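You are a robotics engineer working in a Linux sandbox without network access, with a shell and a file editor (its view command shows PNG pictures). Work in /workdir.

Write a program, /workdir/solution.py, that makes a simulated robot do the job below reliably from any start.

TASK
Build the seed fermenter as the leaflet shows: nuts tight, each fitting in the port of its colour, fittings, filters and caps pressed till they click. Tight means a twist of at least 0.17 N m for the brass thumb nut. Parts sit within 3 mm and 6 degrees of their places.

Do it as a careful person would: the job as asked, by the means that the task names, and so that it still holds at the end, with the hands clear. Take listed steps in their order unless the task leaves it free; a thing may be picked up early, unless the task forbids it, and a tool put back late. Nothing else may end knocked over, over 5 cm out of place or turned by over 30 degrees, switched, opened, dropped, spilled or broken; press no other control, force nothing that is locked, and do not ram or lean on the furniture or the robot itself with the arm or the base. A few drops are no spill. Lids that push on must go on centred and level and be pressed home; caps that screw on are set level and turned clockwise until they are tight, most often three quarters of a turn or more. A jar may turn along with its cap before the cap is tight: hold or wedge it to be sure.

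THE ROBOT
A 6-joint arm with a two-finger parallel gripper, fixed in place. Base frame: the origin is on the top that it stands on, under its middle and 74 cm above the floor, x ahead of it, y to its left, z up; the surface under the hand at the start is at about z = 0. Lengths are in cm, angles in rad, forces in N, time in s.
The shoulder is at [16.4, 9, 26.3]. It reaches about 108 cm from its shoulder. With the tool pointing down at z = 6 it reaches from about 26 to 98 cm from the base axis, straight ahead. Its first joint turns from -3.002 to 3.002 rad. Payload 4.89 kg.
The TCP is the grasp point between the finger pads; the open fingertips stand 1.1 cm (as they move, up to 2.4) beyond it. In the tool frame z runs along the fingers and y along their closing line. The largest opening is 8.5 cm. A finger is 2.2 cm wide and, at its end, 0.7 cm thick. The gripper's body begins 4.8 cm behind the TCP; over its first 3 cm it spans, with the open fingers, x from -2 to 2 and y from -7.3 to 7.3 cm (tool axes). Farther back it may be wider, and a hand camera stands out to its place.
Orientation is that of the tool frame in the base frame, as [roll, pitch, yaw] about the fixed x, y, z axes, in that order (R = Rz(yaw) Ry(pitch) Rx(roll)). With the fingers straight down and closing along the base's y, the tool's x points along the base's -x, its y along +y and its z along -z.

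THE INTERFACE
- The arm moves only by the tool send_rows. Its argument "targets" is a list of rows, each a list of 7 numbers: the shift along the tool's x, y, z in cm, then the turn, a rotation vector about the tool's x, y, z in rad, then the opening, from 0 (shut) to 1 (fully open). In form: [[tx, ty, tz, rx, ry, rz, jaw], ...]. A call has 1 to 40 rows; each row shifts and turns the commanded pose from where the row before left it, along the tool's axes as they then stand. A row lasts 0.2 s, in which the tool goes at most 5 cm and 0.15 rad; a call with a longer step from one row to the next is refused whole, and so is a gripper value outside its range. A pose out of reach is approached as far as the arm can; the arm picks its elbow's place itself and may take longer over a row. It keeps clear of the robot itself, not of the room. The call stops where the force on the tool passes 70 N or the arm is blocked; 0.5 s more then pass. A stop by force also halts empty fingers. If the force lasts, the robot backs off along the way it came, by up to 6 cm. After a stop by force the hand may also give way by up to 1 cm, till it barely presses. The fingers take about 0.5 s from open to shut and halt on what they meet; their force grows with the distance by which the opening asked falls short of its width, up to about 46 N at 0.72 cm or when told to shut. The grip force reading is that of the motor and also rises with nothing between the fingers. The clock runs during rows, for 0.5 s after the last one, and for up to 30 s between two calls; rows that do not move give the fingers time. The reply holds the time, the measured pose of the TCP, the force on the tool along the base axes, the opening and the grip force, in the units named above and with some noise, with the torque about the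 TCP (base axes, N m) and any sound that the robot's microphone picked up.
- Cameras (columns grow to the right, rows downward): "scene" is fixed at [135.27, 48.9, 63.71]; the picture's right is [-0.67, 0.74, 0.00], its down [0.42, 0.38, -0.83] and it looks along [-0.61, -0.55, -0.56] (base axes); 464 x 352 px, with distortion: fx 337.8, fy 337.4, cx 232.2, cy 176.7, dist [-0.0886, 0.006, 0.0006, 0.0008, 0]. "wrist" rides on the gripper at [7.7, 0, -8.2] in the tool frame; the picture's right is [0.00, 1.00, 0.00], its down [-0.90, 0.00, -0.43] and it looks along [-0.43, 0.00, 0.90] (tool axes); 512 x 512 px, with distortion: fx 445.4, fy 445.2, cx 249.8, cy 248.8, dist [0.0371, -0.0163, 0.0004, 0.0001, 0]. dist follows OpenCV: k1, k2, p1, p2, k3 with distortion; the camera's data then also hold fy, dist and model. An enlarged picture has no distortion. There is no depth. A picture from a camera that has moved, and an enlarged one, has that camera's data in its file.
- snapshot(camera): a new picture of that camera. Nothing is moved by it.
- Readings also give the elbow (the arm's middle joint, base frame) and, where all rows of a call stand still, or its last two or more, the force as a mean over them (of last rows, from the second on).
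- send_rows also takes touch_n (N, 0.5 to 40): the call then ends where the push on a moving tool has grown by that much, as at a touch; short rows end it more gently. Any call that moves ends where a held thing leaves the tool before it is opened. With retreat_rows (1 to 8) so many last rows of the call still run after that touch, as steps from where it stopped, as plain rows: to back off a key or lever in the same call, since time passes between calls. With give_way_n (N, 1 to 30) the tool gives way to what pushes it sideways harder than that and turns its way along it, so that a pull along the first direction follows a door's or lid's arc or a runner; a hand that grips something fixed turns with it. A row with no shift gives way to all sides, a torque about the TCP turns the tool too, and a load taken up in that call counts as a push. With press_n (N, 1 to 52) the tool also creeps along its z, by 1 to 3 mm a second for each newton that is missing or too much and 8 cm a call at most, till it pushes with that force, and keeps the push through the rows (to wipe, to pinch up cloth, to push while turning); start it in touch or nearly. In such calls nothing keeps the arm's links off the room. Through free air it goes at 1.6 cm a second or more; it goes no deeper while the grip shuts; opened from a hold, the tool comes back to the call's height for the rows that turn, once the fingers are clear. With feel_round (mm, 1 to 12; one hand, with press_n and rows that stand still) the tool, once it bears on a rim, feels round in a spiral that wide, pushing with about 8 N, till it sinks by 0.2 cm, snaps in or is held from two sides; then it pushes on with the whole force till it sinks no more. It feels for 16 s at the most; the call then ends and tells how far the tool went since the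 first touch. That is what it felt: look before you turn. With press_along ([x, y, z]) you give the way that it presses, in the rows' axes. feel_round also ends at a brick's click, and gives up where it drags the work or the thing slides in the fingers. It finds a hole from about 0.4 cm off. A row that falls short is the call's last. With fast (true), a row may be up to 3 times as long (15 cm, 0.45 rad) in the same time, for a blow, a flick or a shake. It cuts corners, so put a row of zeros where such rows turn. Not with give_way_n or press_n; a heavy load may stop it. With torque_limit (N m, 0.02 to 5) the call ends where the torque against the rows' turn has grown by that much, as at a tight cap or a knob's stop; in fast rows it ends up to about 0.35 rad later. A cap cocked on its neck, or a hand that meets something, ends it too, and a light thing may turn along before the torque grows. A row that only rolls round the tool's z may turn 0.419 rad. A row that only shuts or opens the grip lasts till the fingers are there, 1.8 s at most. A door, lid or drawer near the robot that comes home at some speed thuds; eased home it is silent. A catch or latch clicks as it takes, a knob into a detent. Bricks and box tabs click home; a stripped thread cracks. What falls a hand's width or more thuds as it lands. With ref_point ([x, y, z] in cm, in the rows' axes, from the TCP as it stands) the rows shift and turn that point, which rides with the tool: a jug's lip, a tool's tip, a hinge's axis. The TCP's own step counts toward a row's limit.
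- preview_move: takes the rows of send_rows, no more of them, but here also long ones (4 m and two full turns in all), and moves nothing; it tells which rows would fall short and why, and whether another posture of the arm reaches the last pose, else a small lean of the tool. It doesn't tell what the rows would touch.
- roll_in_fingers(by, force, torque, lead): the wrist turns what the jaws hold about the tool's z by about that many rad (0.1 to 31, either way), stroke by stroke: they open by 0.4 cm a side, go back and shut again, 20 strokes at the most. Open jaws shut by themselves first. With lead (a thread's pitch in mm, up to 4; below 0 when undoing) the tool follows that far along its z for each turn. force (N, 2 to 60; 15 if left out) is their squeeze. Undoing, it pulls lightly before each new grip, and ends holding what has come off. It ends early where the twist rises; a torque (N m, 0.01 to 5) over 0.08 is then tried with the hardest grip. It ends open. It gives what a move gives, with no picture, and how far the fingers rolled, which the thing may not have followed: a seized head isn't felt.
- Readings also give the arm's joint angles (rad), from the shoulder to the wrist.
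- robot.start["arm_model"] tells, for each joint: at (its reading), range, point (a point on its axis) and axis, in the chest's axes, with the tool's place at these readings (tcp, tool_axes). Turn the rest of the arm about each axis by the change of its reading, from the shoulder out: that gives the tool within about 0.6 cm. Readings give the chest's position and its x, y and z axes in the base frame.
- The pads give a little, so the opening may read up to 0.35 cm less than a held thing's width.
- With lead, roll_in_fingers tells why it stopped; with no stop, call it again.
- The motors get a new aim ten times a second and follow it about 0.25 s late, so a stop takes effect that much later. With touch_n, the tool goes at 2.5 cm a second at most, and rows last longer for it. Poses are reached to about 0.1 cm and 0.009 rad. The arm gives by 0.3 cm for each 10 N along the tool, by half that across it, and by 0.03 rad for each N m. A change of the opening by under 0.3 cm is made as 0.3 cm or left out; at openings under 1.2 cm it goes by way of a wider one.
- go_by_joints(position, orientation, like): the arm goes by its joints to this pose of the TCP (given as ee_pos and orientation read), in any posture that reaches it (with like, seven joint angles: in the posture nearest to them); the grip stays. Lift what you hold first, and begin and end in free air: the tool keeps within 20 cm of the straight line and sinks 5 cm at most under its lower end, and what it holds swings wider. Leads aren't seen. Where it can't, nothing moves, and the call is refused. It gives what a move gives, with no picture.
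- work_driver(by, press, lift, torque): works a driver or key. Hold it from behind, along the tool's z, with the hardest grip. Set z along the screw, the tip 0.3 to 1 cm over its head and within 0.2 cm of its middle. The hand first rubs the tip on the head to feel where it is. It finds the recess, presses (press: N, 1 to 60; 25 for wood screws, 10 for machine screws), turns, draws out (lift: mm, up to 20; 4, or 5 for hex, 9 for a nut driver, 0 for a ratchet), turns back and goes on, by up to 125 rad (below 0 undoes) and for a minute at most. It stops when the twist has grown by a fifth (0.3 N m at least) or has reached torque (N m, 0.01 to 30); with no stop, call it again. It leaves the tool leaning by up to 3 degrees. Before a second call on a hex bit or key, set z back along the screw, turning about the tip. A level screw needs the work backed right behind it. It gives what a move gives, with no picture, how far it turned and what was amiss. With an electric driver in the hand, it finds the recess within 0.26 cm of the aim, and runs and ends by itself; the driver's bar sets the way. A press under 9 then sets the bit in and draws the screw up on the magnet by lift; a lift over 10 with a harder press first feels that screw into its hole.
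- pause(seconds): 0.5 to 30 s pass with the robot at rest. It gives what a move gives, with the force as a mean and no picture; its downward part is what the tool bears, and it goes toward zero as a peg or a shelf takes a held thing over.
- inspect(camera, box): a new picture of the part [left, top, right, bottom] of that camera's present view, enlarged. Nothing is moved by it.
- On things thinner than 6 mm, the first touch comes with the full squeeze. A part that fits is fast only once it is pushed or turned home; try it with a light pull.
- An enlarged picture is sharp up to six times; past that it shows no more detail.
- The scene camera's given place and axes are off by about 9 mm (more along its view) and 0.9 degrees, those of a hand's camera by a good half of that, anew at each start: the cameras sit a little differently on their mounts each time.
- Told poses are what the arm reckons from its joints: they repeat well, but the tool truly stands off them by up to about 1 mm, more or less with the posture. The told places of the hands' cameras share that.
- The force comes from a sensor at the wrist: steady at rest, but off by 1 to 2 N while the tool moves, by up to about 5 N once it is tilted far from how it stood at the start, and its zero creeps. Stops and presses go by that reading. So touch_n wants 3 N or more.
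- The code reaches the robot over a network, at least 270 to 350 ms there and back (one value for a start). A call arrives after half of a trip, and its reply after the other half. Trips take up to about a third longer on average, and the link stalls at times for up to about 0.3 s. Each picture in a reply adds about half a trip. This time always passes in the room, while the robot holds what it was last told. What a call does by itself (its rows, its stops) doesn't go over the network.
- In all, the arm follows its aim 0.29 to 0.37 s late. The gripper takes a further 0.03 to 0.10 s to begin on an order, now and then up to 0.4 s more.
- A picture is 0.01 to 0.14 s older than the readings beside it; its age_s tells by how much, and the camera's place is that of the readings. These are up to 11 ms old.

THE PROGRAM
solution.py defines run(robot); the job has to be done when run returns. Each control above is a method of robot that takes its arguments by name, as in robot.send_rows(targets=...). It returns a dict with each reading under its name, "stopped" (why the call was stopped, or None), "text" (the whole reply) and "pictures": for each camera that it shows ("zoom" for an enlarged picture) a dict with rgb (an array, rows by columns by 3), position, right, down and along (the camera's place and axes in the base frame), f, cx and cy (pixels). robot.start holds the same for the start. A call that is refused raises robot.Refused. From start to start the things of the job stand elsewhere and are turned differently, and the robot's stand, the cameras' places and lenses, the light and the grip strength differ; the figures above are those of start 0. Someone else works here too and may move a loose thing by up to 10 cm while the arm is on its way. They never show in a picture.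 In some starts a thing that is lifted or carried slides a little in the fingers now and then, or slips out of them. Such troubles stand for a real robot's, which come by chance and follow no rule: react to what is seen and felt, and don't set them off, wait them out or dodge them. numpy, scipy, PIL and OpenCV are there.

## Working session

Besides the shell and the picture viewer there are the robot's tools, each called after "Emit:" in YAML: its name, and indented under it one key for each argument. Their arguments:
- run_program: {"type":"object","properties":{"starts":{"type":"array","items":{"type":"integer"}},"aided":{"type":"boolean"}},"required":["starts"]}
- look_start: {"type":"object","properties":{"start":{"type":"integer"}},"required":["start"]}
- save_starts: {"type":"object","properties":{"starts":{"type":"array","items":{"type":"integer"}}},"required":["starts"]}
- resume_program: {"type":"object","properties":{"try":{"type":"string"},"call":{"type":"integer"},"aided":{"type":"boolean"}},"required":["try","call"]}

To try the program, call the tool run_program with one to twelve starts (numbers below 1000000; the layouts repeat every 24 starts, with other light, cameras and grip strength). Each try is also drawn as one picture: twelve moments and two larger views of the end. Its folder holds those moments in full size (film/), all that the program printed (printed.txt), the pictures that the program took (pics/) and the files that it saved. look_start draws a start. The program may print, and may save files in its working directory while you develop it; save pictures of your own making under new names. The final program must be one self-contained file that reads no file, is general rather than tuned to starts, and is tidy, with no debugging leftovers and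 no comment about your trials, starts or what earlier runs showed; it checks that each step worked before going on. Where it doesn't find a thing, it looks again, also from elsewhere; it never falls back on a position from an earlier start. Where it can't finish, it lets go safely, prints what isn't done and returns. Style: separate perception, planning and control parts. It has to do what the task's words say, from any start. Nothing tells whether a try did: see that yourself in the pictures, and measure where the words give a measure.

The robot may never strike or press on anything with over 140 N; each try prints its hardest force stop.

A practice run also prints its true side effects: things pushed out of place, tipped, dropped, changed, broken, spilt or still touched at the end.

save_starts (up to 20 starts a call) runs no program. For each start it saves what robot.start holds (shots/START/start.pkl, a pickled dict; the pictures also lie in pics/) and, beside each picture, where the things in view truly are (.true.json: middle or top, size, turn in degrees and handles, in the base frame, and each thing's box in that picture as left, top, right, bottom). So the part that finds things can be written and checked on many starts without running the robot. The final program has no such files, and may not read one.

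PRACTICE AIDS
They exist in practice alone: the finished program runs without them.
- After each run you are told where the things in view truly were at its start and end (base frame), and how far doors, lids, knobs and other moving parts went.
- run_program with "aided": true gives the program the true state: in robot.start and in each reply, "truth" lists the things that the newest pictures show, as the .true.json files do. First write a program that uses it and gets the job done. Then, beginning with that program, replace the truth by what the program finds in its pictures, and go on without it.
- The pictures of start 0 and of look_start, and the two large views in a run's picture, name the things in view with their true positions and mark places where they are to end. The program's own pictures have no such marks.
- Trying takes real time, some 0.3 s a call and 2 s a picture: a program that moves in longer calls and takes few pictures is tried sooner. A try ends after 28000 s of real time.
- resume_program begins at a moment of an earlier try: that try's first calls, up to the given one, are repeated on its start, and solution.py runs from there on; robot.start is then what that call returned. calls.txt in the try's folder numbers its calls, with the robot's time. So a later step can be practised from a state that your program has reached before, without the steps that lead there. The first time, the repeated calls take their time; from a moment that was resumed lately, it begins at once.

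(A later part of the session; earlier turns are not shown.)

Emit:
run_program:
  starts: [78,96,97,98,99,100,101,102,103,104,105,106]

```text
start 78: the program ran to its end; ended at 1524 s after 785 calls; force stops 0; side effects: none; picture: runs/037_start78/film.png
truly, at the start (base frame, cm): fermenter vessel middle [70.7, -4.9, 7.5], turned -170.0 degrees; steel turbine middle [75.0, 13.1, 1.2], turned -142.0 degrees; white spacer sleeve middle [81.9, 16.4, 1.0], turned 172.0 degrees; teal impeller middle [97.2, 10.1, 1.2], turned -158.0 degrees; red seal ring middle [110.1, 0.8, 0.6], turned -146.0 degrees; beige head plate middle [90.3, -2.5, 1.7], turned 169.0 degrees; purple spindle cap middle [93.4, 15.4, 0.7], turned -178.0 degrees; brass thumb nut middle [68.3, 8.6, 0.9], turned 156.0 degrees; brass thumb nut middle [55.1, 0.3, 0.9], turned 160.0 degrees; brass thumb nut middle [56.7, 4.8, 0.9], turned -171.0 degrees; red acidity probe middle [34.3, -13.3, 7.1], turned -170.0 degrees; blue oxygen probe middle [51.7, -10.2, 7.1], turned -170.0 degrees; yellow temperature sensor middle [38.7, -12.5, 7.0], turned -170.0 degrees; green air sparger middle [30.0, -14.1, 7.5], turned -170.0 degrees; orange sample pipe middle [47.3, -11.0, 7.0], turned -170.0 degrees; black blanking bung middle [56.0, -9.5, 9.8], turned -170.0 degrees
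truly, at the end (base frame, cm): fermenter vessel middle [70.6, -5.0, 7.5], turned -171.0 degrees; steel turbine middle [70.6, -4.9, 5.2], turned -171.0 degrees; white spacer sleeve middle [70.6, -5.0, 7.4], turned 151.0 degrees; beige head plate middle [70.7, -6.0, 14.5], turned -171.0 degrees; brass thumb nut middle [76.1, -1.2, 14.8], turned 163.0 degrees; brass thumb nut middle [71.7, -11.5, 14.8], turned 111.0 degrees; brass thumb nut middle [64.3, -3.2, 14.8], turned -1.0 degrees; red acidity probe middle [72.8, -7.7, 11.9], turned -115.0 degrees; blue oxygen probe middle [69.3, -8.3, 11.9], turned -161.0 degrees; yellow temperature sensor middle [74.0, -4.5, 11.8], turned -153.0 degrees; green air sparger middle [67.1, -5.6, 12.3], turned -128.0 degrees; orange sample pipe middle [71.8, -1.7, 11.8], turned -151.0 degrees; black blanking bung middle [68.4, -2.3, 14.5], turned -156.0 degrees; green inlet filter middle [67.1, -5.6, 19.6], turned 151.0 degrees; orange sample cap middle [71.8, -1.7, 17.9], turned -163.0 degrees; finned condenser middle [70.6, -5.0, 18.2], turned -146.0 degrees
The fermenter is built.

start 96: the program ran to its end; ended at 1474 s after 764 calls; force stops 1, the hardest at 72 N; side effects: none; picture: runs/037_start96/film.png
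truly, at the start (base frame, cm): fermenter vessel middle [72.0, -1.3, 7.5], turned 172.0 degrees; steel turbine middle [92.5, 2.4, 1.2], turned 173.0 degrees; white spacer sleeve middle [85.9, 1.9, 1.0], turned -148.0 degrees; teal impeller middle [97.8, 8.9, 1.2], turned 157.0 degrees; red seal ring middle [110.8, -2.2, 0.6], turned -161.0 degrees; beige head plate middle [93.1, -10.7, 1.7], turned -179.0 degrees; purple spindle cap middle [97.9, 0.1, 0.7], turned -149.0 degrees; brass thumb nut middle [63.8, 12.2, 0.9], turned -179.0 degrees; brass thumb nut middle [50.7, -6.5, 0.9], turned -173.0 degrees; brass thumb nut middle [41.4, -2.5, 0.9], turned -144.0 degrees; red acidity probe middle [39.3, -18.7, 7.1], turned 169.0 degrees; blue oxygen probe middle [56.6, -22.0, 7.1], turned 169.0 degrees; yellow temperature sensor middle [43.6, -19.5, 7.0], turned 169.0 degrees; green air sparger middle [34.9, -17.9, 7.5], turned 169.0 degrees; orange sample pipe middle [52.2, -21.2, 7.0], turned 169.0 degrees; black blanking bung middle [60.9, -22.8, 9.8], turned 169.0 degrees
truly, at the end (base frame, cm): fermenter vessel middle [71.9, -1.4, 7.5], turned 173.0 degrees; steel turbine middle [71.9, -1.3, 5.2], turned 168.0 degrees; beige head plate middle [71.7, -2.4, 14.5], turned 172.0 degrees; brass thumb nut middle [71.1, -7.9, 14.8], turned 90.0 degrees; brass thumb nut middle [78.2, 0.6, 14.8], turned -154.0 degrees; brass thumb nut middle [66.3, 2.2, 14.8], turned 34.0 degrees; red acidity probe middle [73.2, -4.6, 11.9], turned -133.0 degrees; blue oxygen probe middle [69.7, -4.2, 11.9], turned -173.0 degrees; yellow temperature sensor middle [75.3, -1.9, 11.8], turned -158.0 degrees; green air sparger middle [68.4, -0.9, 12.3], turned -154.0 degrees; orange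 sample pipe middle [74.0, 1.4, 11.8], turned -128.0 degrees; black blanking bung middle [70.5, 1.8, 14.5], turned -163.0 degrees; green inlet filter middle [68.3, -0.9, 19.5], turned -161.0 degrees; orange sample cap middle [74.0, 1.4, 17.9], turned -150.0 degrees; finned condenser middle [71.8, -1.4, 18.2], turned -158.0 degrees; white exhaust filter middle [71.8, -1.4, 22.4], turned -150.0 degrees
The fermenter is built.

start 97: the program ran to its end; ended at 1448 s after 764 calls; force stops 0; side effects: none; picture: runs/037_start97/film.png
truly, at the start (base frame, cm): fermenter vessel middle [71.1, -7.6, 7.5], turned -177.0 degrees; steel turbine middle [86.0, 15.1, 1.2], turned 167.0 degrees; white spacer sleeve middle [80.6, 12.7, 1.0], turned -179.0 degrees; teal impeller middle [97.1, 6.4, 1.2], turned -172.0 degrees; red seal ring middle [109.9, -0.2, 0.6], turned 178.0 degrees; beige head plate middle [91.4, -8.1, 1.7], turned -155.0 degrees; purple spindle cap middle [103.3, 8.6, 0.7], turned -175.0 degrees; brass thumb nut middle [52.8, -2.3, 0.9], turned 152.0 degrees; brass thumb nut middle [53.4, -8.5, 0.9], turned 161.0 degrees; brass thumb nut middle [46.8, 5.5, 0.9], turned -179.0 degrees; red acidity probe middle [34.7, -19.5, 7.1], turned 180.0 degrees; blue oxygen probe middle [52.3, -19.5, 7.1], turned 180.0 degrees; yellow temperature sensor middle [39.1, -19.5, 7.0], turned 180.0 degrees; green air sparger middle [30.3, -19.5, 7.5], turned 180.0 degrees; orange sample pipe middle [47.9, -19.5, 7.0], turned 180.0 degrees; black blanking bung middle [56.7, -19.5, 9.8], turned 180.0 degrees
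truly, at the end (base frame, cm): fermenter vessel middle [71.0, -7.7, 7.5], turned -177.0 degrees; steel turbine middle [71.0, -7.7, 5.2], turned 127.0 degrees; beige head plate middle [71.0, -8.8, 14.5], turned -177.0 degrees; brass thumb nut middle [76.9, -4.6, 14.8], turned 158.0 degrees; brass thumb nut middle [71.3, -14.3, 14.8], turned 86.0 degrees; brass thumb nut middle [64.9, -5.2, 14.8], turned -7.0 degrees; red acidity probe middle [72.9, -10.7, 11.9], turned -122.0 degrees; blue oxygen probe middle [69.4, -10.9, 11.9], turned -172.0 degrees; yellow temperature sensor middle [74.5, -7.6, 11.8], turned -147.0 degrees; green air sparger middle [67.5, -8.0, 12.3], turned -133.0 degrees; orange sample pipe middle [72.6, -4.7, 11.8], turned -157.0 degrees; black blanking bung middle [69.1, -4.8, 14.5], turned -163.0 degrees; green inlet filter middle [67.4, -8.0, 19.6], turned -171.0 degrees; orange sample cap middle [72.6, -4.7, 17.9], turned -139.0 degrees; finned condenser middle [70.9, -7.8, 18.2], turned -152.0 degrees; white exhaust filter middle [70.9, -7.8, 22.4], turned -150.0 degrees
The fermenter is built.

start 98: the program ran to its end; ended at 1394 s after 778 calls; force stops 0; side effects: none; picture: runs/037_start98/film.png
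truly, at the start (base frame, cm): fermenter vessel middle [71.3, -0.2, 7.5], turned 165.0 degrees; steel turbine middle [73.1, 14.0, 1.2], turned 143.0 degrees; white spacer sleeve middle [92.0, 2.3, 1.0], turned 171.0 degrees; teal impeller middle [97.0, 4.5, 1.2], turned -164.0 degrees; red seal ring middle [109.4, -2.3, 0.6], turned 147.0 degrees; beige head plate middle [91.7, -9.1, 1.7], turned 168.0 degrees; purple spindle cap middle [101.1, 15.6, 0.7], turned 155.0 degrees; brass thumb nut middle [56.9, 2.9, 0.9], turned -155.0 degrees; brass thumb nut middle [52.1, -0.4, 0.9], turned 172.0 degrees; brass thumb nut middle [57.9, -4.2, 0.9], turned -150.0 degrees; red acidity probe middle [39.5, -23.8, 7.1], turned -160.0 degrees; blue oxygen probe middle [56.0, -17.7, 7.1], turned -160.0 degrees; yellow temperature sensor middle [43.6, -22.3, 7.0], turned -160.0 degrees; green air sparger middle [35.3, -25.3, 7.5], turned -160.0 degrees; orange sample pipe middle [51.8, -19.2, 7.0], turned -160.0 degrees; black blanking bung middle [60.1, -16.2, 9.8], turned -160.0 degrees
truly, at the end (base frame, cm): fermenter vessel middle [71.1, -0.2, 7.5], turned 166.0 degrees; steel turbine middle [71.1, -0.2, 5.2], turned 101.0 degrees; beige head plate middle [70.9, -1.2, 14.5], turned 166.0 degrees; brass thumb nut middle [66.0, 4.0, 14.8], turned 136.0 degrees; brass thumb nut middle [77.6, 1.1, 14.8], turned -179.0 degrees; brass thumb nut middle [69.5, -6.6, 14.8], turned -176.0 degrees; red acidity probe middle [72.1, -3.6, 11.9], turned -134.0 degrees; yellow temperature sensor middle [74.5, -1.0, 11.8], turned -133.0 degrees; green air sparger middle [67.7, 0.6, 12.3], turned -108.0 degrees; orange sample pipe middle [73.5, 2.3, 11.8], turned -94.0 degrees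; black blanking bung middle [70.1, 3.2, 14.5], turned -139.0 degrees; green inlet filter middle [67.7, 0.6, 19.6], turned -170.0 degrees; orange sample cap middle [73.5, 2.3, 17.9], turned -177.0 degrees; finned condenser middle [71.1, -0.2, 18.2], turned -143.0 degrees; white exhaust filter middle [71.1, -0.2, 22.4], turned -155.0 degrees; probe holder middle [47.7, -20.8, 4.6], turned -160.0 degrees
The fermenter is built.

start 99: the program ran to its end; ended at 1444 s after 779 calls; force stops 0; side effects: none; picture: runs/037_start99/film.png
truly, at the start (base frame, cm): fermenter vessel middle [73.3, -3.6, 7.5], turned 169.0 degrees; steel turbine middle [73.3, 14.3, 1.2], turned -166.0 degrees; white spacer sleeve middle [92.5, 13.8, 1.0], turned -168.0 degrees; teal impeller middle [86.7, 15.7, 1.2], turned -169.0 degrees; red seal ring middle [111.0, 2.5, 0.6], turned 171.0 degrees; beige head plate middle [94.5, -3.5, 1.7], turned 173.0 degrees; purple spindle cap middle [98.0, 13.5, 0.7], turned -170.0 degrees; brass thumb nut middle [61.0, 0.3, 0.9], turned -175.0 degrees; brass thumb nut middle [51.2, 5.4, 0.9], turned 166.0 degrees; brass thumb nut middle [45.5, 2.0, 0.9], turned 157.0 degrees; red acidity probe middle [31.0, -10.8, 7.1], turned -168.0 degrees; blue oxygen probe middle [48.2, -7.2, 7.1], turned -168.0 degrees; yellow temperature sensor middle [35.3, -9.9, 7.0], turned -168.0 degrees; green air sparger middle [26.7, -11.7, 7.5], turned -168.0 degrees; orange sample pipe middle [43.9, -8.1, 7.0], turned -168.0 degrees; black blanking bung middle [52.5, -6.3, 9.8], turned -168.0 degrees
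truly, at the end (base frame, cm): fermenter vessel middle [73.3, -3.6, 7.5], turned 169.0 degrees; steel turbine middle [73.3, -3.6, 5.2], turned 175.0 degrees; beige head plate middle [73.0, -4.6, 14.5], turned 169.0 degrees; brass thumb nut middle [72.0, -10.1, 14.8], turned 112.0 degrees; brass thumb nut middle [79.7, -2.0, 14.8], turned 167.0 degrees; brass thumb nut middle [67.9, 0.3, 14.8], turned -8.0 degrees; red acidity probe middle [74.3, -6.9, 11.9], turned -134.0 degrees; blue oxygen probe middle [70.9, -6.2, 11.9], turned -165.0 degrees; yellow temperature sensor middle [76.6, -4.3, 11.8], turned -140.0 degrees; green air sparger middle [69.8, -2.9, 12.3], turned -129.0 degrees; orange sample pipe middle [75.5, -1.0, 11.8], turned -131.0 degrees; black blanking bung middle [72.1, -0.3, 14.5], turned -155.0 degrees; green inlet filter middle [69.8, -2.9, 19.6], turned -165.0 degrees; orange sample cap middle [75.5, -1.0, 17.9], turned -155.0 degrees; finned condenser middle [73.2, -3.6, 18.2], turned -145.0 degrees; white exhaust filter middle [73.2, -3.6, 22.4], turned 174.0 degrees
The fermenter is built.

start 100: the program ran to its end; ended at 1450 s after 752 calls; force stops 0; side effects: none; picture: runs/037_start100/film.png
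truly, at the start (base frame, cm): fermenter vessel middle [70.9, -2.2, 7.5], turned -179.0 degrees; steel turbine middle [84.2, 10.2, 1.2], turned -168.0 degrees; white spacer sleeve middle [90.3, 15.4, 1.0], turned -159.0 degrees; teal impeller middle [100.3, 12.9, 1.2], turned -176.0 degrees; red seal ring middle [110.2, -5.3, 0.6], turned -159.0 degrees; beige head plate middle [90.9, -7.5, 1.7], turned -171.0 degrees; purple spindle cap middle [108.7, 5.5, 0.7], turned -164.0 degrees; brass thumb nut middle [59.0, 1.3, 0.9], turned -168.0 degrees; brass thumb nut middle [62.4, 13.0, 0.9], turned 174.0 degrees; brass thumb nut middle [50.1, 2.9, 0.9], turned 167.0 degrees; red acidity probe middle [34.5, -11.0, 7.1], turned -172.0 degrees; blue oxygen probe middle [51.9, -8.5, 7.1], turned -172.0 degrees; yellow temperature sensor middle [38.8, -10.4, 7.0], turned -172.0 degrees; green air sparger middle [30.1, -11.7, 7.5], turned -172.0 degrees; orange sample pipe middle [47.6, -9.1, 7.0], turned -172.0 degrees; black blanking bung middle [56.3, -7.8, 9.8], turned -172.0 degrees
truly, at the end (base frame, cm): fermenter vessel middle [70.8, -2.2, 7.5], turned -179.0 degrees; steel turbine middle [70.9, -2.2, 5.2], turned -175.0 degrees; white spacer sleeve middle [70.8, -2.2, 7.4], turned -173.0 degrees; beige head plate middle [70.8, -3.2, 14.5], turned -180.0 degrees; brass thumb nut middle [70.9, -8.8, 14.8], turned 162.0 degrees; brass thumb nut middle [76.8, 0.7, 14.8], turned 169.0 degrees; brass thumb nut middle [64.8, 0.5, 14.8], turned -10.0 degrees; red acidity probe middle [72.6, -5.2, 11.9], turned -126.0 degrees; blue oxygen probe middle [69.1, -5.3, 11.9], turned -166.0 degrees; yellow temperature sensor middle [74.3, -2.2, 11.8], turned -146.0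 degrees; green air sparger middle [67.3, -2.3, 12.3], turned -126.0 degrees; orange sample pipe middle [72.5, 0.8, 11.8], turned -152.0 degrees; black blanking bung middle [69.0, 0.8, 14.5], turned -161.0 degrees; green inlet filter middle [67.3, -2.2, 19.5], turned 178.0 degrees; orange sample cap middle [72.5, 0.8, 17.9], turned -144.0 degrees; finned condenser middle [70.8, -2.2, 18.2], turned -152.0 degrees
The fermenter is built.

start 101: the program ran to its end; ended at 1715 s after 835 calls; force stops 0; side effects: none; picture: runs/037_start101/film.png
truly, at the start (base frame, cm): fermenter vessel middle [70.2, -5.3, 7.5], turned 172.0 degrees; steel turbine middle [78.8, 14.9, 1.2], turned 152.0 degrees; white spacer sleeve middle [82.4, 6.9, 1.0], turned 153.0 degrees; teal impeller middle [93.6, 5.1, 1.2], turned 160.0 degrees; red seal ring middle [106.6, -5.6, 0.6], turned 160.0 degrees; beige head plate middle [89.4, -7.6, 1.7], turned 179.0 degrees; purple spindle cap middle [103.7, 8.2, 0.7], turned 177.0 degrees; brass thumb nut middle [64.1, 13.9, 0.9], turned -174.0 degrees; brass thumb nut middle [63.5, 6.8, 0.9], turned 178.0 degrees; brass thumb nut middle [56.9, 15.5, 0.9], turned -149.0 degrees; red acidity probe middle [33.3, -12.0, 7.1], turned -173.0 degrees; blue oxygen probe middle [50.8, -10.0, 7.1], turned -173.0 degrees; yellow temperature sensor middle [37.7, -11.5, 7.0], turned -173.0 degrees; green air sparger middle [29.0, -12.6, 7.5], turned -173.0 degrees; orange sample pipe middle [46.4, -10.5, 7.0], turned -173.0 degrees; black blanking bung middle [55.2, -9.5, 9.8], turned -173.0 degrees
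truly, at the end (base frame, cm): fermenter vessel middle [70.2, -5.4, 7.5], turned 170.0 degrees; steel turbine middle [70.2, -5.4, 5.2], turned 111.0 degrees; beige head plate middle [69.9, -6.4, 14.5], turned 170.0 degrees; brass thumb nut middle [76.5, -3.6, 14.8], turned 173.0 degrees; brass thumb nut middle [69.1, -11.9, 14.8], turned 119.0 degrees; brass thumb nut middle [64.7, -1.6, 14.8], turned -36.0 degrees; red acidity probe middle [71.3, -8.7, 11.9], turned -137.0 degrees; blue oxygen probe middle [67.9, -8.1, 11.9], turned -168.0 degrees; yellow temperature sensor middle [73.5, -6.0, 11.8], turned -148.0 degrees; green air sparger middle [66.6, -4.9, 12.3], turned -127.0 degrees; orange sample pipe middle [72.3, -2.8, 11.8], turned -158.0 degrees; black blanking bung middle [68.9, -2.2, 14.5], turned -163.0 degrees; green inlet filter middle [66.6, -4.9, 19.5], turned -172.0 degrees; orange sample cap middle [72.3, -2.7, 17.9], turned -145.0 degrees; finned condenser middle [70.1, -5.4, 18.2], turned -152.0 degrees; white exhaust filter middle [70.1, -5.4, 22.4], turned -147.0 degrees
The fermenter is built.

start 102: the program ran to its end; ended at 1546 s after 794 calls; force stops 0; side effects: none; picture: runs/037_start102/film.png
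truly, at the start (base frame, cm): fermenter vessel middle [70.7, -4.9, 7.5], turned -170.0 degrees; steel turbine middle [75.0, 13.0, 1.2], turned -142.0 degrees; white spacer sleeve middle [81.9, 16.3, 1.0], turned 172.0 degrees; teal impeller middle [97.2, 10.0, 1.2], turned -158.0 degrees; red seal ring middle [110.1, 0.7, 0.6], turned -146.0 degrees; beige head plate middle [90.3, -2.6, 1.7], turned 169.0 degrees; purple spindle cap middle [93.4, 15.4, 0.7], turned -178.0 degrees; brass thumb nut middle [68.3, 8.5, 0.9], turned 155.0 degrees; brass thumb nut middle [55.1, 0.3, 0.9], turned 160.0 degrees; brass thumb nut middle [56.7, 4.8, 0.9], turned -171.0 degrees; red acidity probe middle [34.3, -13.3, 7.1], turned -170.0 degrees; blue oxygen probe middle [51.7, -10.3, 7.1], turned -170.0 degrees; yellow temperature sensor middle [38.7, -12.5, 7.0], turned -170.0 degrees; green air sparger middle [30.0, -14.1, 7.5], turned -170.0 degrees; orange sample pipe middle [47.3, -11.0, 7.0], turned -170.0 degrees; black blanking bung middle [56.0, -9.5, 9.8], turned -170.0 degrees
truly, at the end (base frame, cm): fermenter vessel middle [70.7, -5.0, 7.5], turned -170.0 degrees; steel turbine middle [70.7, -4.9, 5.2], turned -177.0 degrees; beige head plate middle [70.8, -5.9, 14.5], turned -170.0 degrees; brass thumb nut middle [76.1, -1.2, 14.8], turned 151.0 degrees; brass thumb nut middle [71.8, -11.5, 14.8], turned 133.0 degrees; brass thumb nut middle [64.3, -3.2, 14.8], turned 106.0 degrees; red acidity probe middle [72.9, -7.6, 11.9], turned -115.0 degrees; blue oxygen probe middle [69.4, -8.2, 11.9], turned -134.0 degrees; yellow temperature sensor middle [74.1, -4.4, 11.8], turned -140.0 degrees; green air sparger middle [67.2, -5.5, 12.3], turned -126.0 degrees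; orange sample pipe middle [71.8, -1.7, 11.8], turned -150.0 degrees; black blanking bung middle [68.4, -2.3, 14.5], turned -160.0 degrees; green inlet filter middle [67.2, -5.5, 19.6], turned 152.0 degrees; orange sample cap middle [71.8, -1.7, 17.9], turned -173.0 degrees; finned condenser middle [70.6, -4.9, 18.2], turned -145.0 degrees; white exhaust filter middle [70.6, -4.9, 22.4], turned -147.0 degrees
The fermenter is built.

start 103: the program ran to its end; ended at 1546 s after 818 calls; force stops 0; side effects: none; picture: runs/037_start103/film.png
truly, at the start (base frame, cm): fermenter vessel middle [69.3, -0.8, 7.5], turned 176.0 degrees; steel turbine middle [82.2, 10.3, 1.2], turned -180.0 degrees; white spacer sleeve middle [80.2, 14.9, 1.0], turned -149.0 degrees; teal impeller middle [97.0, 14.8, 1.2], turned -173.0 degrees; red seal ring middle [108.9, -0.9, 0.6], turned 160.0 degrees; beige head plate middle [92.5, -2.8, 1.7], turned 180.0 degrees; purple spindle cap middle [103.6, 16.6, 0.7], turned 166.0 degrees; brass thumb nut middle [64.9, 11.9, 0.9], turned 178.0 degrees; brass thumb nut middle [57.4, 2.1, 0.9], turned 154.0 degrees; red acidity probe middle [36.6, -17.5, 7.1], turned 170.0 degrees; blue oxygen probe middle [53.9, -20.6, 7.1], turned 170.0 degrees; yellow temperature sensor middle [40.9, -18.3, 7.0], turned 170.0 degrees; green air sparger middle [32.2, -16.7, 7.5], turned 170.0 degrees; orange sample pipe middle [49.6, -19.8, 7.0], turned 170.0 degrees; black blanking bung middle [58.2, -21.4, 9.8], turned 170.0 degrees; green inlet filter middle [50.5, 4.0, 1.5], turned -162.0 degrees
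truly, at the end (base frame, cm): fermenter vessel middle [69.4, -0.9, 7.5], turned 175.0 degrees; steel turbine middle [69.4, -0.9, 5.2], turned 171.0 degrees; beige head plate middle [69.2, -2.0, 14.5], turned 175.0 degrees; brass thumb nut middle [75.6, 1.3, 14.8], turned 176.0 degrees; brass thumb nut middle [63.6, 2.4, 14.8], turned -10.0 degrees; brass thumb nut middle [68.7, -7.5, 14.8], turned 88.0 degrees; red acidity probe middle [70.7, -4.2, 11.9], turned -130.0 degrees; yellow temperature sensor middle [72.8, -1.3, 11.8], turned -156.0 degrees; green air sparger middle [65.8, -0.7, 12.3], turned -146.0 degrees; orange sample pipe middle [71.3, 1.9, 11.8], turned -161.0 degrees; black blanking bung middle [67.8, 2.2, 14.5], turned -165.0 degrees; green inlet filter middle [65.8, -0.7, 19.6], turned -168.0 degrees; orange sample cap middle [71.3, 1.9, 17.9], turned -166.0 degrees; finned condenser middle [69.3, -1.0, 18.2], turned -161.0 degrees; white exhaust filter middle [69.3, -1.0, 22.4], turned -165.0 degrees
The fermenter is built.

start 104: the program ran to its end; ended at 1590 s after 789 calls; force stops 0; side effects: none; picture: runs/037_start104/film.png
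truly, at the start (base frame, cm): fermenter vessel middle [70.9, 0.7, 7.5], turned -178.0 degrees; steel turbine middle [80.9, 15.3, 1.2], turned -166.0 degrees; white spacer sleeve middle [87.0, 15.8, 1.0], turned -178.0 degrees; teal impeller middle [97.5, 14.8, 1.2], turned 162.0 degrees; red seal ring middle [108.4, -8.9, 0.6], turned -153.0 degrees; beige head plate middle [90.2, -5.1, 1.7], turned -160.0 degrees; purple spindle cap middle [109.5, 11.3, 0.7], turned 162.0 degrees; brass thumb nut middle [58.3, 3.9, 0.9], turned 152.0 degrees; brass thumb nut middle [55.7, 15.2, 0.9], turned -151.0 degrees; brass thumb nut middle [45.4, -1.8, 0.9], turned 175.0 degrees; red acidity probe middle [42.7, -16.9, 7.1], turned 168.0 degrees; blue oxygen probe middle [59.9, -20.5, 7.1], turned 168.0 degrees; yellow temperature sensor middle [47.0, -17.8, 7.0], turned 168.0 degrees; green air sparger middle [38.4, -15.9, 7.5], turned 168.0 degrees; orange sample pipe middle [55.6, -19.6, 7.0], turned 168.0 degrees; black blanking bung middle [64.2, -21.4, 9.8], turned 168.0 degrees
truly, at the end (base frame, cm): fermenter vessel middle [70.9, 0.6, 7.5], turned -179.0 degrees; steel turbine middle [70.9, 0.6, 5.2], turned -177.0 degrees; white spacer sleeve middle [70.9, 0.6, 7.4], turned 166.0 degrees; beige head plate middle [70.9, -0.4, 14.5], turned -179.0 degrees; brass thumb nut middle [71.1, -6.0, 14.8], turned 117.0 degrees; brass thumb nut middle [76.8, 3.6, 14.8], turned -158.0 degrees; brass thumb nut middle [64.8, 3.3, 14.8], turned 83.0 degrees; red acidity probe middle [72.7, -2.4, 11.9], turned -125.0 degrees; blue oxygen probe middle [69.2, -2.5, 11.9], turned -175.0 degrees; yellow temperature sensor middle [74.3, 0.6, 11.8], turned -160.0 degrees; green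 air sparger middle [67.3, 0.5, 12.3], turned -156.0 degrees; orange sample pipe middle [72.5, 3.6, 11.8], turned -163.0 degrees; black blanking bung middle [69.0, 3.5, 14.5], turned -170.0 degrees; green inlet filter middle [67.3, 0.5, 19.6], turned -174.0 degrees; orange sample cap middle [72.5, 3.6, 17.9], turned -167.0 degrees; finned condenser middle [70.8, 0.6, 18.2], turned -165.0 degrees
The fermenter is built.

start 105: the program ran to its end; ended at 1492 s after 745 calls; force stops 0; side effects: none; picture: runs/037_start105/film.png
truly, at the start (base frame, cm): fermenter vessel middle [70.6, 0.0, 7.5], turned -173.0 degrees; steel turbine middle [77.3, 16.2, 1.2], turned 176.0 degrees; white spacer sleeve middle [84.0, 14.7, 1.0], turned -161.0 degrees; teal impeller middle [99.9, 12.2, 1.2], turned -155.0 degrees; red seal ring middle [109.9, -0.1, 0.6], turned -166.0 degrees; beige head plate middle [91.0, -5.3, 1.7], turned -167.0 degrees; purple spindle cap middle [106.3, 9.3, 0.7], turned -178.0 degrees; brass thumb nut middle [68.4, 14.4, 0.9], turned 150.0 degrees; brass thumb nut middle [51.2, 1.4, 0.9], turned -179.0 degrees; brass thumb nut middle [55.9, 1.3, 0.9], turned 153.0 degrees; red acidity probe middle [33.2, -8.7, 7.1], turned 161.0 degrees; blue oxygen probe middle [49.9, -14.3, 7.1], turned 161.0 degrees; yellow temperature sensor middle [37.4, -10.1, 7.0], turned 161.0 degrees; green air sparger middle [29.1, -7.3, 7.5], turned 161.0 degrees; orange sample pipe middle [45.7, -12.9, 7.0], turned 161.0 degrees; black blanking bung middle [54.1, -15.7, 9.8], turned 161.0 degrees
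truly, at the end (base frame, cm): fermenter vessel middle [70.6, -0.1, 7.5], turned -173.0 degrees; steel turbine middle [70.6, -0.1, 5.2], turned -177.0 degrees; white spacer sleeve middle [70.5, -0.1, 7.4], turned -174.0 degrees; beige head plate middle [70.6, -1.2, 14.5], turned -173.0 degrees; brass thumb nut middle [76.2, 3.4, 14.8], turned 143.0 degrees; brass thumb nut middle [64.3, 2.0, 14.8], turned 1.0 degrees; brass thumb nut middle [71.3, -6.7, 14.8], turned 65.0 degrees; red acidity probe middle [72.6, -3.0, 11.9], turned -122.0 degrees; blue oxygen probe middle [69.2, -3.4, 11.9], turned -177.0 degrees; yellow temperature sensor middle [74.0, 0.2, 11.8], turned -177.0 degrees; green air sparger middle [67.1, -0.6, 12.3], turned -162.0 degrees; orange sample pipe middle [71.9, 3.0, 11.8], turned -172.0 degrees; black blanking bung middle [68.4, 2.6, 14.5], turned -177.0 degrees; green inlet filter middle [67.0, -0.6, 19.5], turned -168.0 degrees; orange sample cap middle [71.9, 3.0, 17.9], turned 147.0 degrees; finned condenser middle [70.5, -0.2, 18.2], turned -172.0 degrees
The fermenter is built.

start 106: the program ran to its end; ended at 1559 s after 778 calls; force stops 0; side effects: none; picture: runs/037_start106/film.png
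truly, at the start (base frame, cm): fermenter vessel middle [70.9, -6.5, 7.5], turned 177.0 degrees; steel turbine middle [84.8, 11.8, 1.2], turned 151.0 degrees; white spacer sleeve middle [95.5, 3.3, 1.0], turned -167.0 degrees; teal impeller middle [97.7, 12.7, 1.2], turned 162.0 degrees; red seal ring middle [109.4, 1.2, 0.6], turned -179.0 degrees; beige head plate middle [91.8, -9.6, 1.7], turned -179.0 degrees; purple spindle cap middle [105.5, 9.3, 0.7], turned 160.0 degrees; brass thumb nut middle [68.4, 5.8, 0.9], turned -155.0 degrees; brass thumb nut middle [51.3, 3.3, 0.9], turned 148.0 degrees; brass thumb nut middle [58.5, -3.6, 0.9], turned -177.0 degrees; red acidity probe middle [34.1, -13.4, 7.1], turned 166.0 degrees; blue oxygen probe middle [51.3, -17.5, 7.1], turned 166.0 degrees; yellow temperature sensor middle [38.4, -14.4, 7.0], turned 166.0 degrees; green air sparger middle [29.9, -12.4, 7.5], turned 166.0 degrees; orange sample pipe middle [47.0, -16.5, 7.0], turned 166.0 degrees; black blanking bung middle [55.5, -18.6, 9.8], turned 166.0 degrees
truly, at the end (base frame, cm): fermenter vessel middle [70.8, -6.5, 7.5], turned 177.0 degrees; steel turbine middle [70.8, -6.5, 5.2], turned 116.0 degrees; white spacer sleeve middle [70.8, -6.5, 7.4], turned -177.0 degrees; red seal ring middle [70.8, -6.5, 12.2], turned 168.0 degrees; beige head plate middle [70.7, -7.5, 14.5], turned 177.0 degrees; brass thumb nut middle [76.9, -4.0, 14.8], turned -162.0 degrees; brass thumb nut middle [65.0, -3.5, 14.8], turned 78.0 degrees; brass thumb nut middle [70.5, -13.1, 14.8], turned 157.0 degrees; red acidity probe middle [72.4, -9.7, 11.9], turned -127.0 degrees; blue oxygen probe middle [68.9, -9.5, 11.9], turned 159.0 degrees; yellow temperature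 sensor middle [74.3, -6.7, 11.8], turned -166.0 degrees; green air sparger middle [67.3, -6.4, 12.3], turned -156.0 degrees; orange sample pipe middle [72.6, -3.6, 11.8], turned -166.0 degrees; black blanking bung middle [69.1, -3.4, 14.5], turned -172.0 degrees; green inlet filter middle [67.3, -6.4, 19.6], turned 174.0 degrees; orange sample cap middle [72.6, -3.6, 17.9], turned 160.0 degrees
The fermenter is built.
```

```bash
cd /workdir && ls runs/037_start96 runs/037_start96/film && cat lg.sh && cat mont.py && W=200 ./lg.sh 37_96 'stopped\|STOP\|Trouble\|trouble' | head -20
```

```text
runs/037_start96:
calls.txt
ck0060.pkl
ck0082.pkl
ck0102.pkl
ck0122.pkl
ck0146.pkl
ck0165.pkl
ck0201.pkl
ck0220.pkl
ck0239.pkl
ck0258.pkl
ck0282.pkl
ck0306.pkl
ck0330.pkl
ck0351.pkl
ck0368.pkl
ck0389.pkl
ck0402.pkl
ck0415.pkl
ck0428.pkl
ck0441.pkl
ck0454.pkl
ck0507.pkl
ck0540.pkl
ck0567.pkl
ck0594.pkl
ck0625.pkl
ck0657.pkl
ck0685.pkl
ck0709.pkl
ck0735.pkl
film
film.png
fits.pkl
log.txt
pics
printed.txt
solution.py
views.pkl

runs/037_start96/film:
00_0s.png
01_41s.png
02_91s.png
03_136s.png
04_194s.png
05_331s.png
06_466s.png
07_720s.png
08_882s.png
09_1040s.png
10_1284s.png
11_1474s.png
#!/bin/bash
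# lg.sh run[_start] [grep pattern] : compact log
cd /workdir; r=${1%%_*}; s=${1#*_}; [ "$s" = "$1" ] && s='*'
for d in runs/$(printf %03d $r)_start$s; do echo "## $d"
sed -E "s/\[?'[^']*so far[^']*'\]?//" $d/log.txt | grep -E "${2:-.}"  | sed -E 's/ +/ /g; s/\[ /[/g; s/ \]/]/g' | cut -c1-${W:-230}; done
import sys,cv2,numpy as np
def mont(files,out,cols,scale=1.0):
    ims=[cv2.imread(f) for f in files]
    ims=[cv2.resize(i,None,fx=scale,fy=scale,interpolation=cv2.INTER_CUBIC if scale>1 else cv2.INTER_AREA) for i in ims]
    h=max(i.shape[0] for i in ims); w=max(i.shape[1] for i in ims)
    rows=(len(ims)+cols-1)//cols
    M=np.zeros((rows*h,cols*w,3),np.uint8)
    for k,i in enumerate(ims):
        M[k//cols*h:k//cols*h+i.shape[0],k%cols*w:k%cols*w+i.shape[1]]=i
    cv2.imwrite(out,M)
if __name__=='__main__':
    mont(sys.argv[4:],sys.argv[1],int(sys.argv[2]),float(sys.argv[3]))
## runs/037_start96
```

View /workdir/runs/037_start106/film.png

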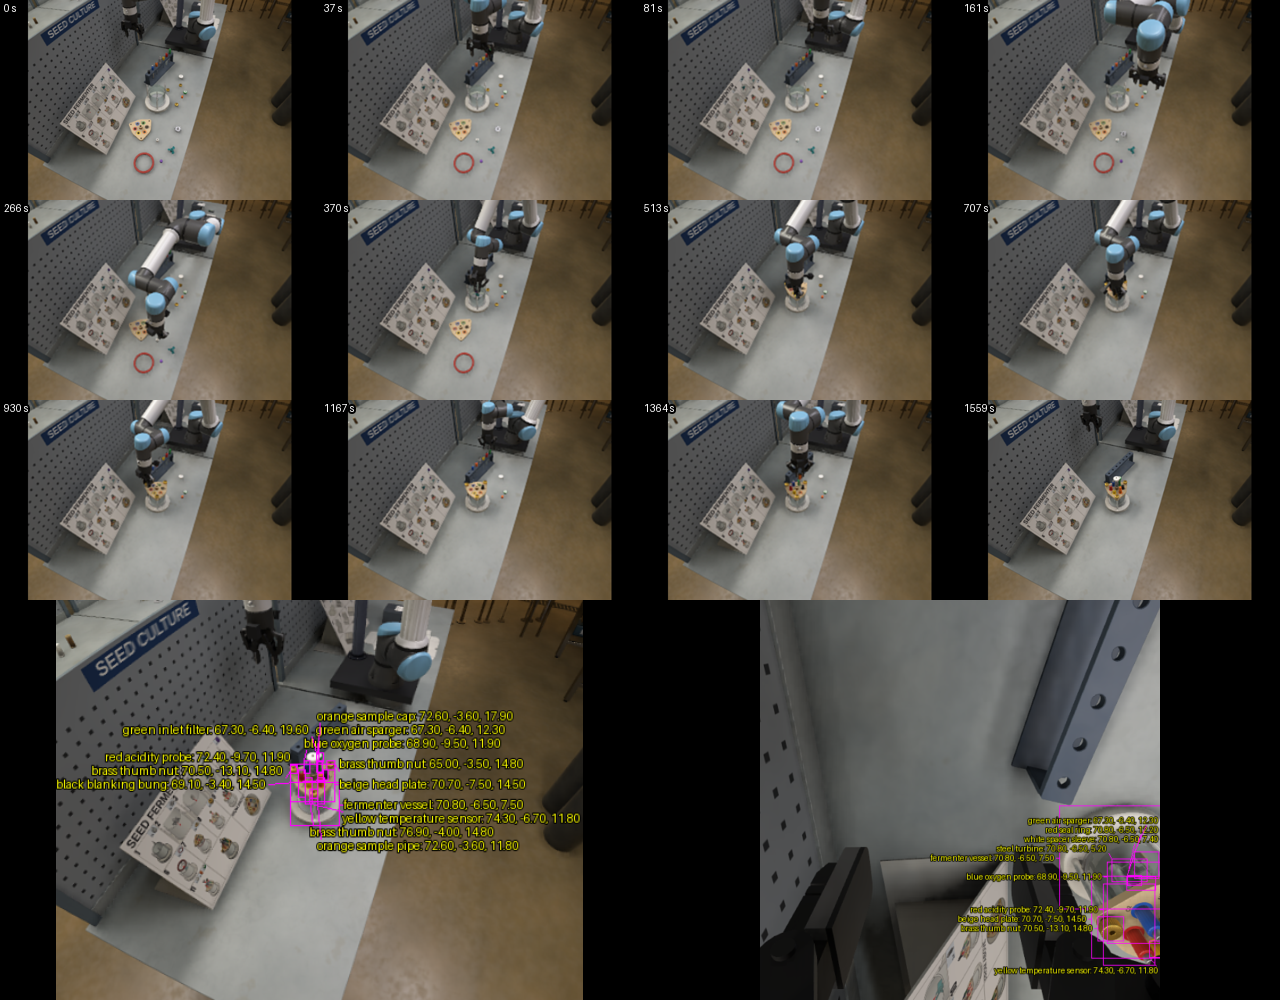

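```bash
cd /workdir && cat src/devtail.py | head -160; grep -n -i "passed\|70 N\|blocked" runs/037_start96/log.txt | cut -c1-300 | head; grep -n -i "stop" runs/037_start96/calls.txt | cut -c1-200 | head
```

```text
# ================= DEV ONLY =================
import pickle, time, json, os, glob, traceback
np.set_printoptions(suppress=True, linewidth=200, precision=3)
LOG = open('log.txt', 'a')
DEV = dict(calls=0, views=[], fits=[], t0=time.time(), job=None)
CFG = json.load(open('/workdir/cfg.json'))
def log(*a): print(f"[{DEV['calls']}|{time.time() - DEV['t0']:.0f}]", *a, file=LOG, flush=True)
def p6(T): return np.r_[T[:3, 3], np.degrees(lean_of(T)[:2]), np.degrees(yaw_of(T))]
def d6(a, b): return np.r_[(b - a)[:3, 3], np.degrees(turn_between(a, b))]
def shape_name(s): return next((k.name for k in ALL_PARTS if s in (k.shape, k.whole)), '?')
class Spy:
    def __init__(s, robot): s.robot, s.start, s.Refused = robot, robot.start, robot.Refused
    def __getattr__(s, name):
        def call(**kw):
            r = getattr(s.robot, name)(**kw); DEV['calls'] += 1
            if r.get('truth'): DEV['truth'] = r['truth']; DEV.setdefault('all', {}).update({(t['name'], round(t['centre'][0] / 3), round(t['centre'][1] / 3)): t for t in r['truth'] if 'centre' in t})
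            if name in ('inspect', 'snapshot') and 'heard' in r['text']: log('    heard in picture', r['text'].partition('heard')[2][:40])
            if name not in ('inspect', 'snapshot'):
                opts = {k: v for k, v in kw.items() if k not in ('targets', 'press_along')}
                rows = np.array(kw.get('targets', [[0] * 7]))
                extra = [l for l in r['text'].split('\n') if l.split(':')[0] not in ('t', 'ee_pos', 'orientation', 'force', 'ft_torque', 'opening', 'grip_force', 'joint angles', 'elbow', 'chest position', 'chest axes', 'mean force', "joints allow a turn about the tool's z of") and l.strip()]
                if opts or extra or r['stopped'] or CFG.get('all') or abs(r['force'][2]) > 5:
                    log('   ', name, len(rows), rows[:, :3].sum(0), opts, '-> z %.2f' % r['ee_pos'][2], 'F', r.get('mean force', r['force']), 'T', r['ft_torque'], 'o', r['opening'], 'g', r['grip_force'], (r['stopped'] or '')[:70], [e for e in extra if not e.startswith("stopped") and "so far" not in e] or '')
            return r
        return call
def patch(cls, name):
    old = getattr(cls, name)
    def deco(f):
        setattr(cls, name, lambda *a, **k: f(old, *a, **k))
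    return deco
@patch(Eye, 'look')
def _(old, s, *a, **k):
    v = old(s, *a, **k); v.n = DEV['calls']
    pickle.dump(dict(rgb=v.rgb, opening=v.opening, focal=v.focal, centre=v.centre, size=v.size, tool=v.tool, n=v.n, mount=s.mount, bench_colour=s.bench_colour, bench=s.bench), open('views.pkl', 'ab'))
    return v
@patch(Eye, 'fit')
def _(old, s, shape, pose, views, spread, spans=None, others=(), *a, **k):
    P, q = old(s, shape, pose, views, spread, spans, others, *a, **k)
    if not DEV.get('mute'): pickle.dump(dict(name=shape_name(shape), whole=any(k.whole is shape for k in ALL_PARTS), start=pose, pose=P, q=q, views=[v.n for v in views], others=[(o.kind.name, o.pose) for o in others], mount=s.mount), open('fits.pkl', 'ab'))
    DEV.setdefault('qs', []).append(q)
    if not DEV.get('quiet') and not DEV.get('mute'): log('    fit', shape_name(shape), [v.n for v in views], 'q %.2f' % q, 'd', d6(pose, P), 'at', p6(P))
    return P, q
@patch(Workshop, 'identify')
def _(old, s, kind, position, *a):
    DEV['quiet'] = True; t, q = old(s, kind, position, *a); DEV['quiet'] = False
    d = [norm(np.array(x['centre'][:2]) - t.pose[:2, 3]) for x in DEV.get('all', {}).values() if kind.name in x['name']]
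    log('  identify', kind.name, position[:2], '->', t.pose[:2, 3], 'q %.2f' % q, 'off %.1f' % min(d) if d else ''); return t, q
@patch(Eye, 'calibrate')
def _(old, s, *a):
    DEV['quiet'] = True; poses, q = old(s, *a); DEV['quiet'] = False
    log('  calibrate', d6(np.eye(4), inverse(MOUNT) @ s.mount), [p6(p) for p in poses], 'q %.2f' % q); return poses, q
@patch(Builder, 'choose_grasp')
def _(old, s, thing, *a):
    t = time.time(); r = old(s, thing, *a); T = thing.pose @ r
    log('  grasp', thing.kind.name, 'yaw %.0f tilt %.0f' % (np.degrees(np.arctan2(-T[0, 1], T[1, 1])), np.degrees(np.arccos(min(1, -T[2, 2])))), '%.1fs' % (time.time() - t)); return r
@patch(Workshop, 'gauge')
def _(old, s, thing, seat, view):
    DEV['quiet'] = True; DEV['qs'] = []; r = old(s, thing, seat, view); DEV['quiet'] = False
    tr = [(t['centre'], t.get('foot_top_z'), t.get('tilt')) for t in DEV.get('truth', []) if thing.kind.name.split()[-1] in t['name'] and 'centre' in t and norm(np.array(t['centre'][:2]) - thing.pose[:2, 3]) < 1.5]
    log('  gauge', thing.kind.name, 'None' if r[1] < 0.35 else '%.2f lean %.1f' % (seat.height(r[0]), np.degrees(norm(lean_of(r[0])))), 'q', np.array(DEV['qs']).round(2), tr or ''); return r
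def truth_of(kind):
    words = kind.name.split()
    return [(t['name'], t['centre'], t.get('tilt')) for t in DEV.get('truth', []) if 'centre' in t and all(w in t['name'] for w in words[-1:]) and (len(words) < 2 or words[-1] not in ('cap', 'filter', 'probe') or words[0] in t['name'])]
def tell(kind, pose): return 'None' if pose is None else '%s lean %.0f low %.2f' % (Thing(kind, pose).middle.round(1), np.degrees(norm(lean_of(pose))), Thing(kind, pose).lowest)
@patch(Eye, 'attitudes')
def _(old, s, kind, point, view, others):
    DEV['mute'] = True; t = time.time(); r = old(s, kind, point, view, others); DEV['mute'] = False
    log('  attitudes', view.n, point.round(1), tell(kind, r[0]), 'ev %.0f' % s.evidence(kind.whole or kind.shape, r[0], [view], others), '%.0fs' % (time.time() - t)); return r
@patch(Workshop, 'examine')
def _(old, s, kind, *a):
    DEV['quiet'] = True; DEV['qs'] = []; r = old(s, kind, *a); DEV['quiet'] = False
    log('  EXAMINE', kind.name, tell(kind, r), 'q %.2f' % DEV['qs'][-1], truth_of(kind)); return r
@patch(Planner, 'upturn')
def _(old, s, thing, *a):
    r = old(s, thing, *a); tl = lambda T: round(np.degrees(np.arccos(min(1, -T[2, 2]))) * np.sign(T[2, 0] + 1e-9))
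    log('  UPTURN', thing.kind.name, r and (tl(thing.pose @ r[0]), tl(r[1] @ r[0]), tell(thing.kind, r[1]))); return r
@patch(Planner, 'drag')
def _(old, s, thing):
    t = time.time(); r = old(s, thing); log('  DRAG', thing.kind.name, r and (r[0][:3, 3], r[0][:3, 2], r[1]), '%.0fs' % (time.time() - t)); return r
@patch(Workshop, 'measure_load')
def _(old, s):
    DEV['quiet'] = True; DEV['qs'] = []; before = s.load
    try: r = old(s)
    finally: DEV['quiet'] = False
    log('    in hand', before[0].kind.name, 'q %.2f>%.2f' % (DEV['qs'][0], max(DEV['qs'])), 'd', d6(before[1], s.load[1]).round(2)); return r
@patch(Builder, 'lower')
def _(old, s, seat, height, *a):
    r = old(s, seat, height, *a); log('  lower to %.2f got %.2f' % (height, r)); return r
@patch(Trouble, '__init__')
def _(old, s, *a): old(s, *a); log('!! TROUBLE', *a)
class Halt(BaseException): pass
def checkpoint(job, tag):
    sh = job.shop
    st = dict(things=[{k: v for k, v in vars(t).items() if k != 'kind'} for t in sh.things], eye={k: v for k, v in vars(job.eye).items() if k not in ('robot', 'arm')},
              arm={k: v for k, v in vars(job.arm).items() if k not in ('robot', 'reply')}, ports={k.name: v for k, v in job.ports.items()},
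              load=sh.load and (sh.things.index(sh.load[0]), sh.load[1]), start=DEV['start'], tag=tag, step=DEV.get('step', 0))
    pickle.dump(st, open('ck%04d.pkl' % DEV['calls'], 'wb')); log('== CHECKPOINT', tag, 'real %.0fs' % (time.time() - DEV['t0']), 't', job.arm.reply['t'])
@patch(Builder, 'attempt')
def _(old, s, action, *a):
    if not a: return None if DEV.get('state') else old(s, action)
    DEV['step'] = DEV.get('step', -1) + 1
    if DEV['step'] < DEV.get('state', {}).get('step', 0) or DEV['step'] in CFG.get('skip', []): return
    checkpoint(s, '%d %s %s' % (DEV['step'], action.__name__, a[0].kind.name))
    if CFG.get('stop') == DEV['step']: raise Halt()
    if CFG.get('probe') and DEV['step'] == 20:
        def tz(n):
            r = []
            for _ in range(n): s.arm.send(np.zeros((2, 6))); r.append(s.arm.reply['ft_torque'][2])
            return np.mean(r)
        def yaws(nut):
            s.arm.robot.snapshot(camera='wrist'); tr = DEV.get('truth', [])
            n = [t.get('yaw') for t in tr if 'nut' in t['name'] and norm(np.array(t['centre'][:2]) - nut.pose[:2, 3]) < 2 and t['centre'][2] > 10]
            v = [(t.get('yaw'), t['centre'], t.get('tilt')) for t in tr if 'plate' in t['name'] and t['centre'][2] > 10]
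            return n[-1:], v[-1:]
        nuts = s.steps()[6:9]
        for _, nut, seat in nuts + nuts[:1]:
            s.spin(nut, seat, 0); zero = tz(3); y0 = yaws(nut); s.arm.grip(0); T = [tz(1) - zero]; Y = [yaws(nut)[0]]; I = [0]; S = ''
            for k in range(45):
                lim = (0.5, 0.06, 0.1, 0.15)[k % 4]
                st = s.arm.twist(0.1, torque_limit=lim); S += 'x' if st else '.'
                I.append(s.arm.reply['ft_torque'][2] - zero); T.append(tz(1) - zero); Y.append(yaws(nut)[0])
                if abs(T[-1]) > 0.45 or k > 4 and Y[-1] and Y[-5] and abs(Y[-1][0] - Y[-5][0]) < 3: break
            s.arm.grip(NUT.width + 0.9); y1 = yaws(nut); s.arm.shift(APPROACH * UP)
            log('PROBE zero %.2f' % zero, y0, y1, S); log('PROBE I', np.round(100 * np.array(I)).astype(int).tolist()); log('PROBE T', np.round(100 * np.array(T)).astype(int).tolist()); log('PROBE Y', [int(y[0]) if y else None for y in Y])
        raise Halt()
    return old(s, action, *a)
@patch(Builder, '__init__')
def _(old, s, robot):
    st = DEV.get('state')
    if st: now, robot.start = robot.start, st['start']
    old(s, robot); DEV['job'] = s
    if st:
        for t, d in zip(s.shop.things, st['things']): vars(t).update(d)
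        vars(s.eye).update(st['eye']); s.arm.reply = now; vars(s.arm).update(st['arm'])
        s.ports = {k: st['ports'][k.name] for k in PORT_FITTINGS}
        s.shop.load = st['load'] and (s.shop.things[st['load'][0]], st['load'][1])
_run = run
def run(robot):
    robot = Spy(robot); DEV['start'] = robot.start
    for f in glob.glob('/workdir/shots/*/start.pkl'):
        n = f.split('/')[-2]
        if n in CFG and np.allclose(pickle.load(open(f, 'rb'))['pictures']['scene']['position'], robot.start['pictures']['scene']['position']): CFG.update(CFG[n])
    globals().update(CFG.get('set', {}))
    if robot.start['t'] > 0:
        run_no, call = CFG['resume']
        DEV['state'] = pickle.load(open('/workdir/runs/' + run_no + '/ck%04d.pkl' % call, 'rb')); DEV['start'] = DEV['state']['start']; DEV['calls'] = call
    try:
        if CFG.get('script'):
            job = Builder(robot); exec(open('/workdir/' + CFG['script']).read(), {**globals(), 'job': job, 'robot': robot})
        else: _run(robot)
    except Halt: log('halted')
    except Exception: log(''.join(l for l in traceback.format_exc().splitlines(True) if '^^' not in l and 'old' not in l)[-900:]); print('EXC')
    log('TRUTH', [(t['name'], t.get('centre')) for t in DEV.get('truth', [])])
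    log('END real %.0fs' % (time.time() - DEV['t0']))
360:[504|1689]     send_rows 1 [-0.03  0.01  0.25] {} -> z 18.70 F [1.0, 0.4, 1.8] T [-0.06, 0.13, 0.0] o 0.0 g 56.1 stopped in row 1: the force on the tool passed its limit at 72 N (the  ['heard: snap']
```

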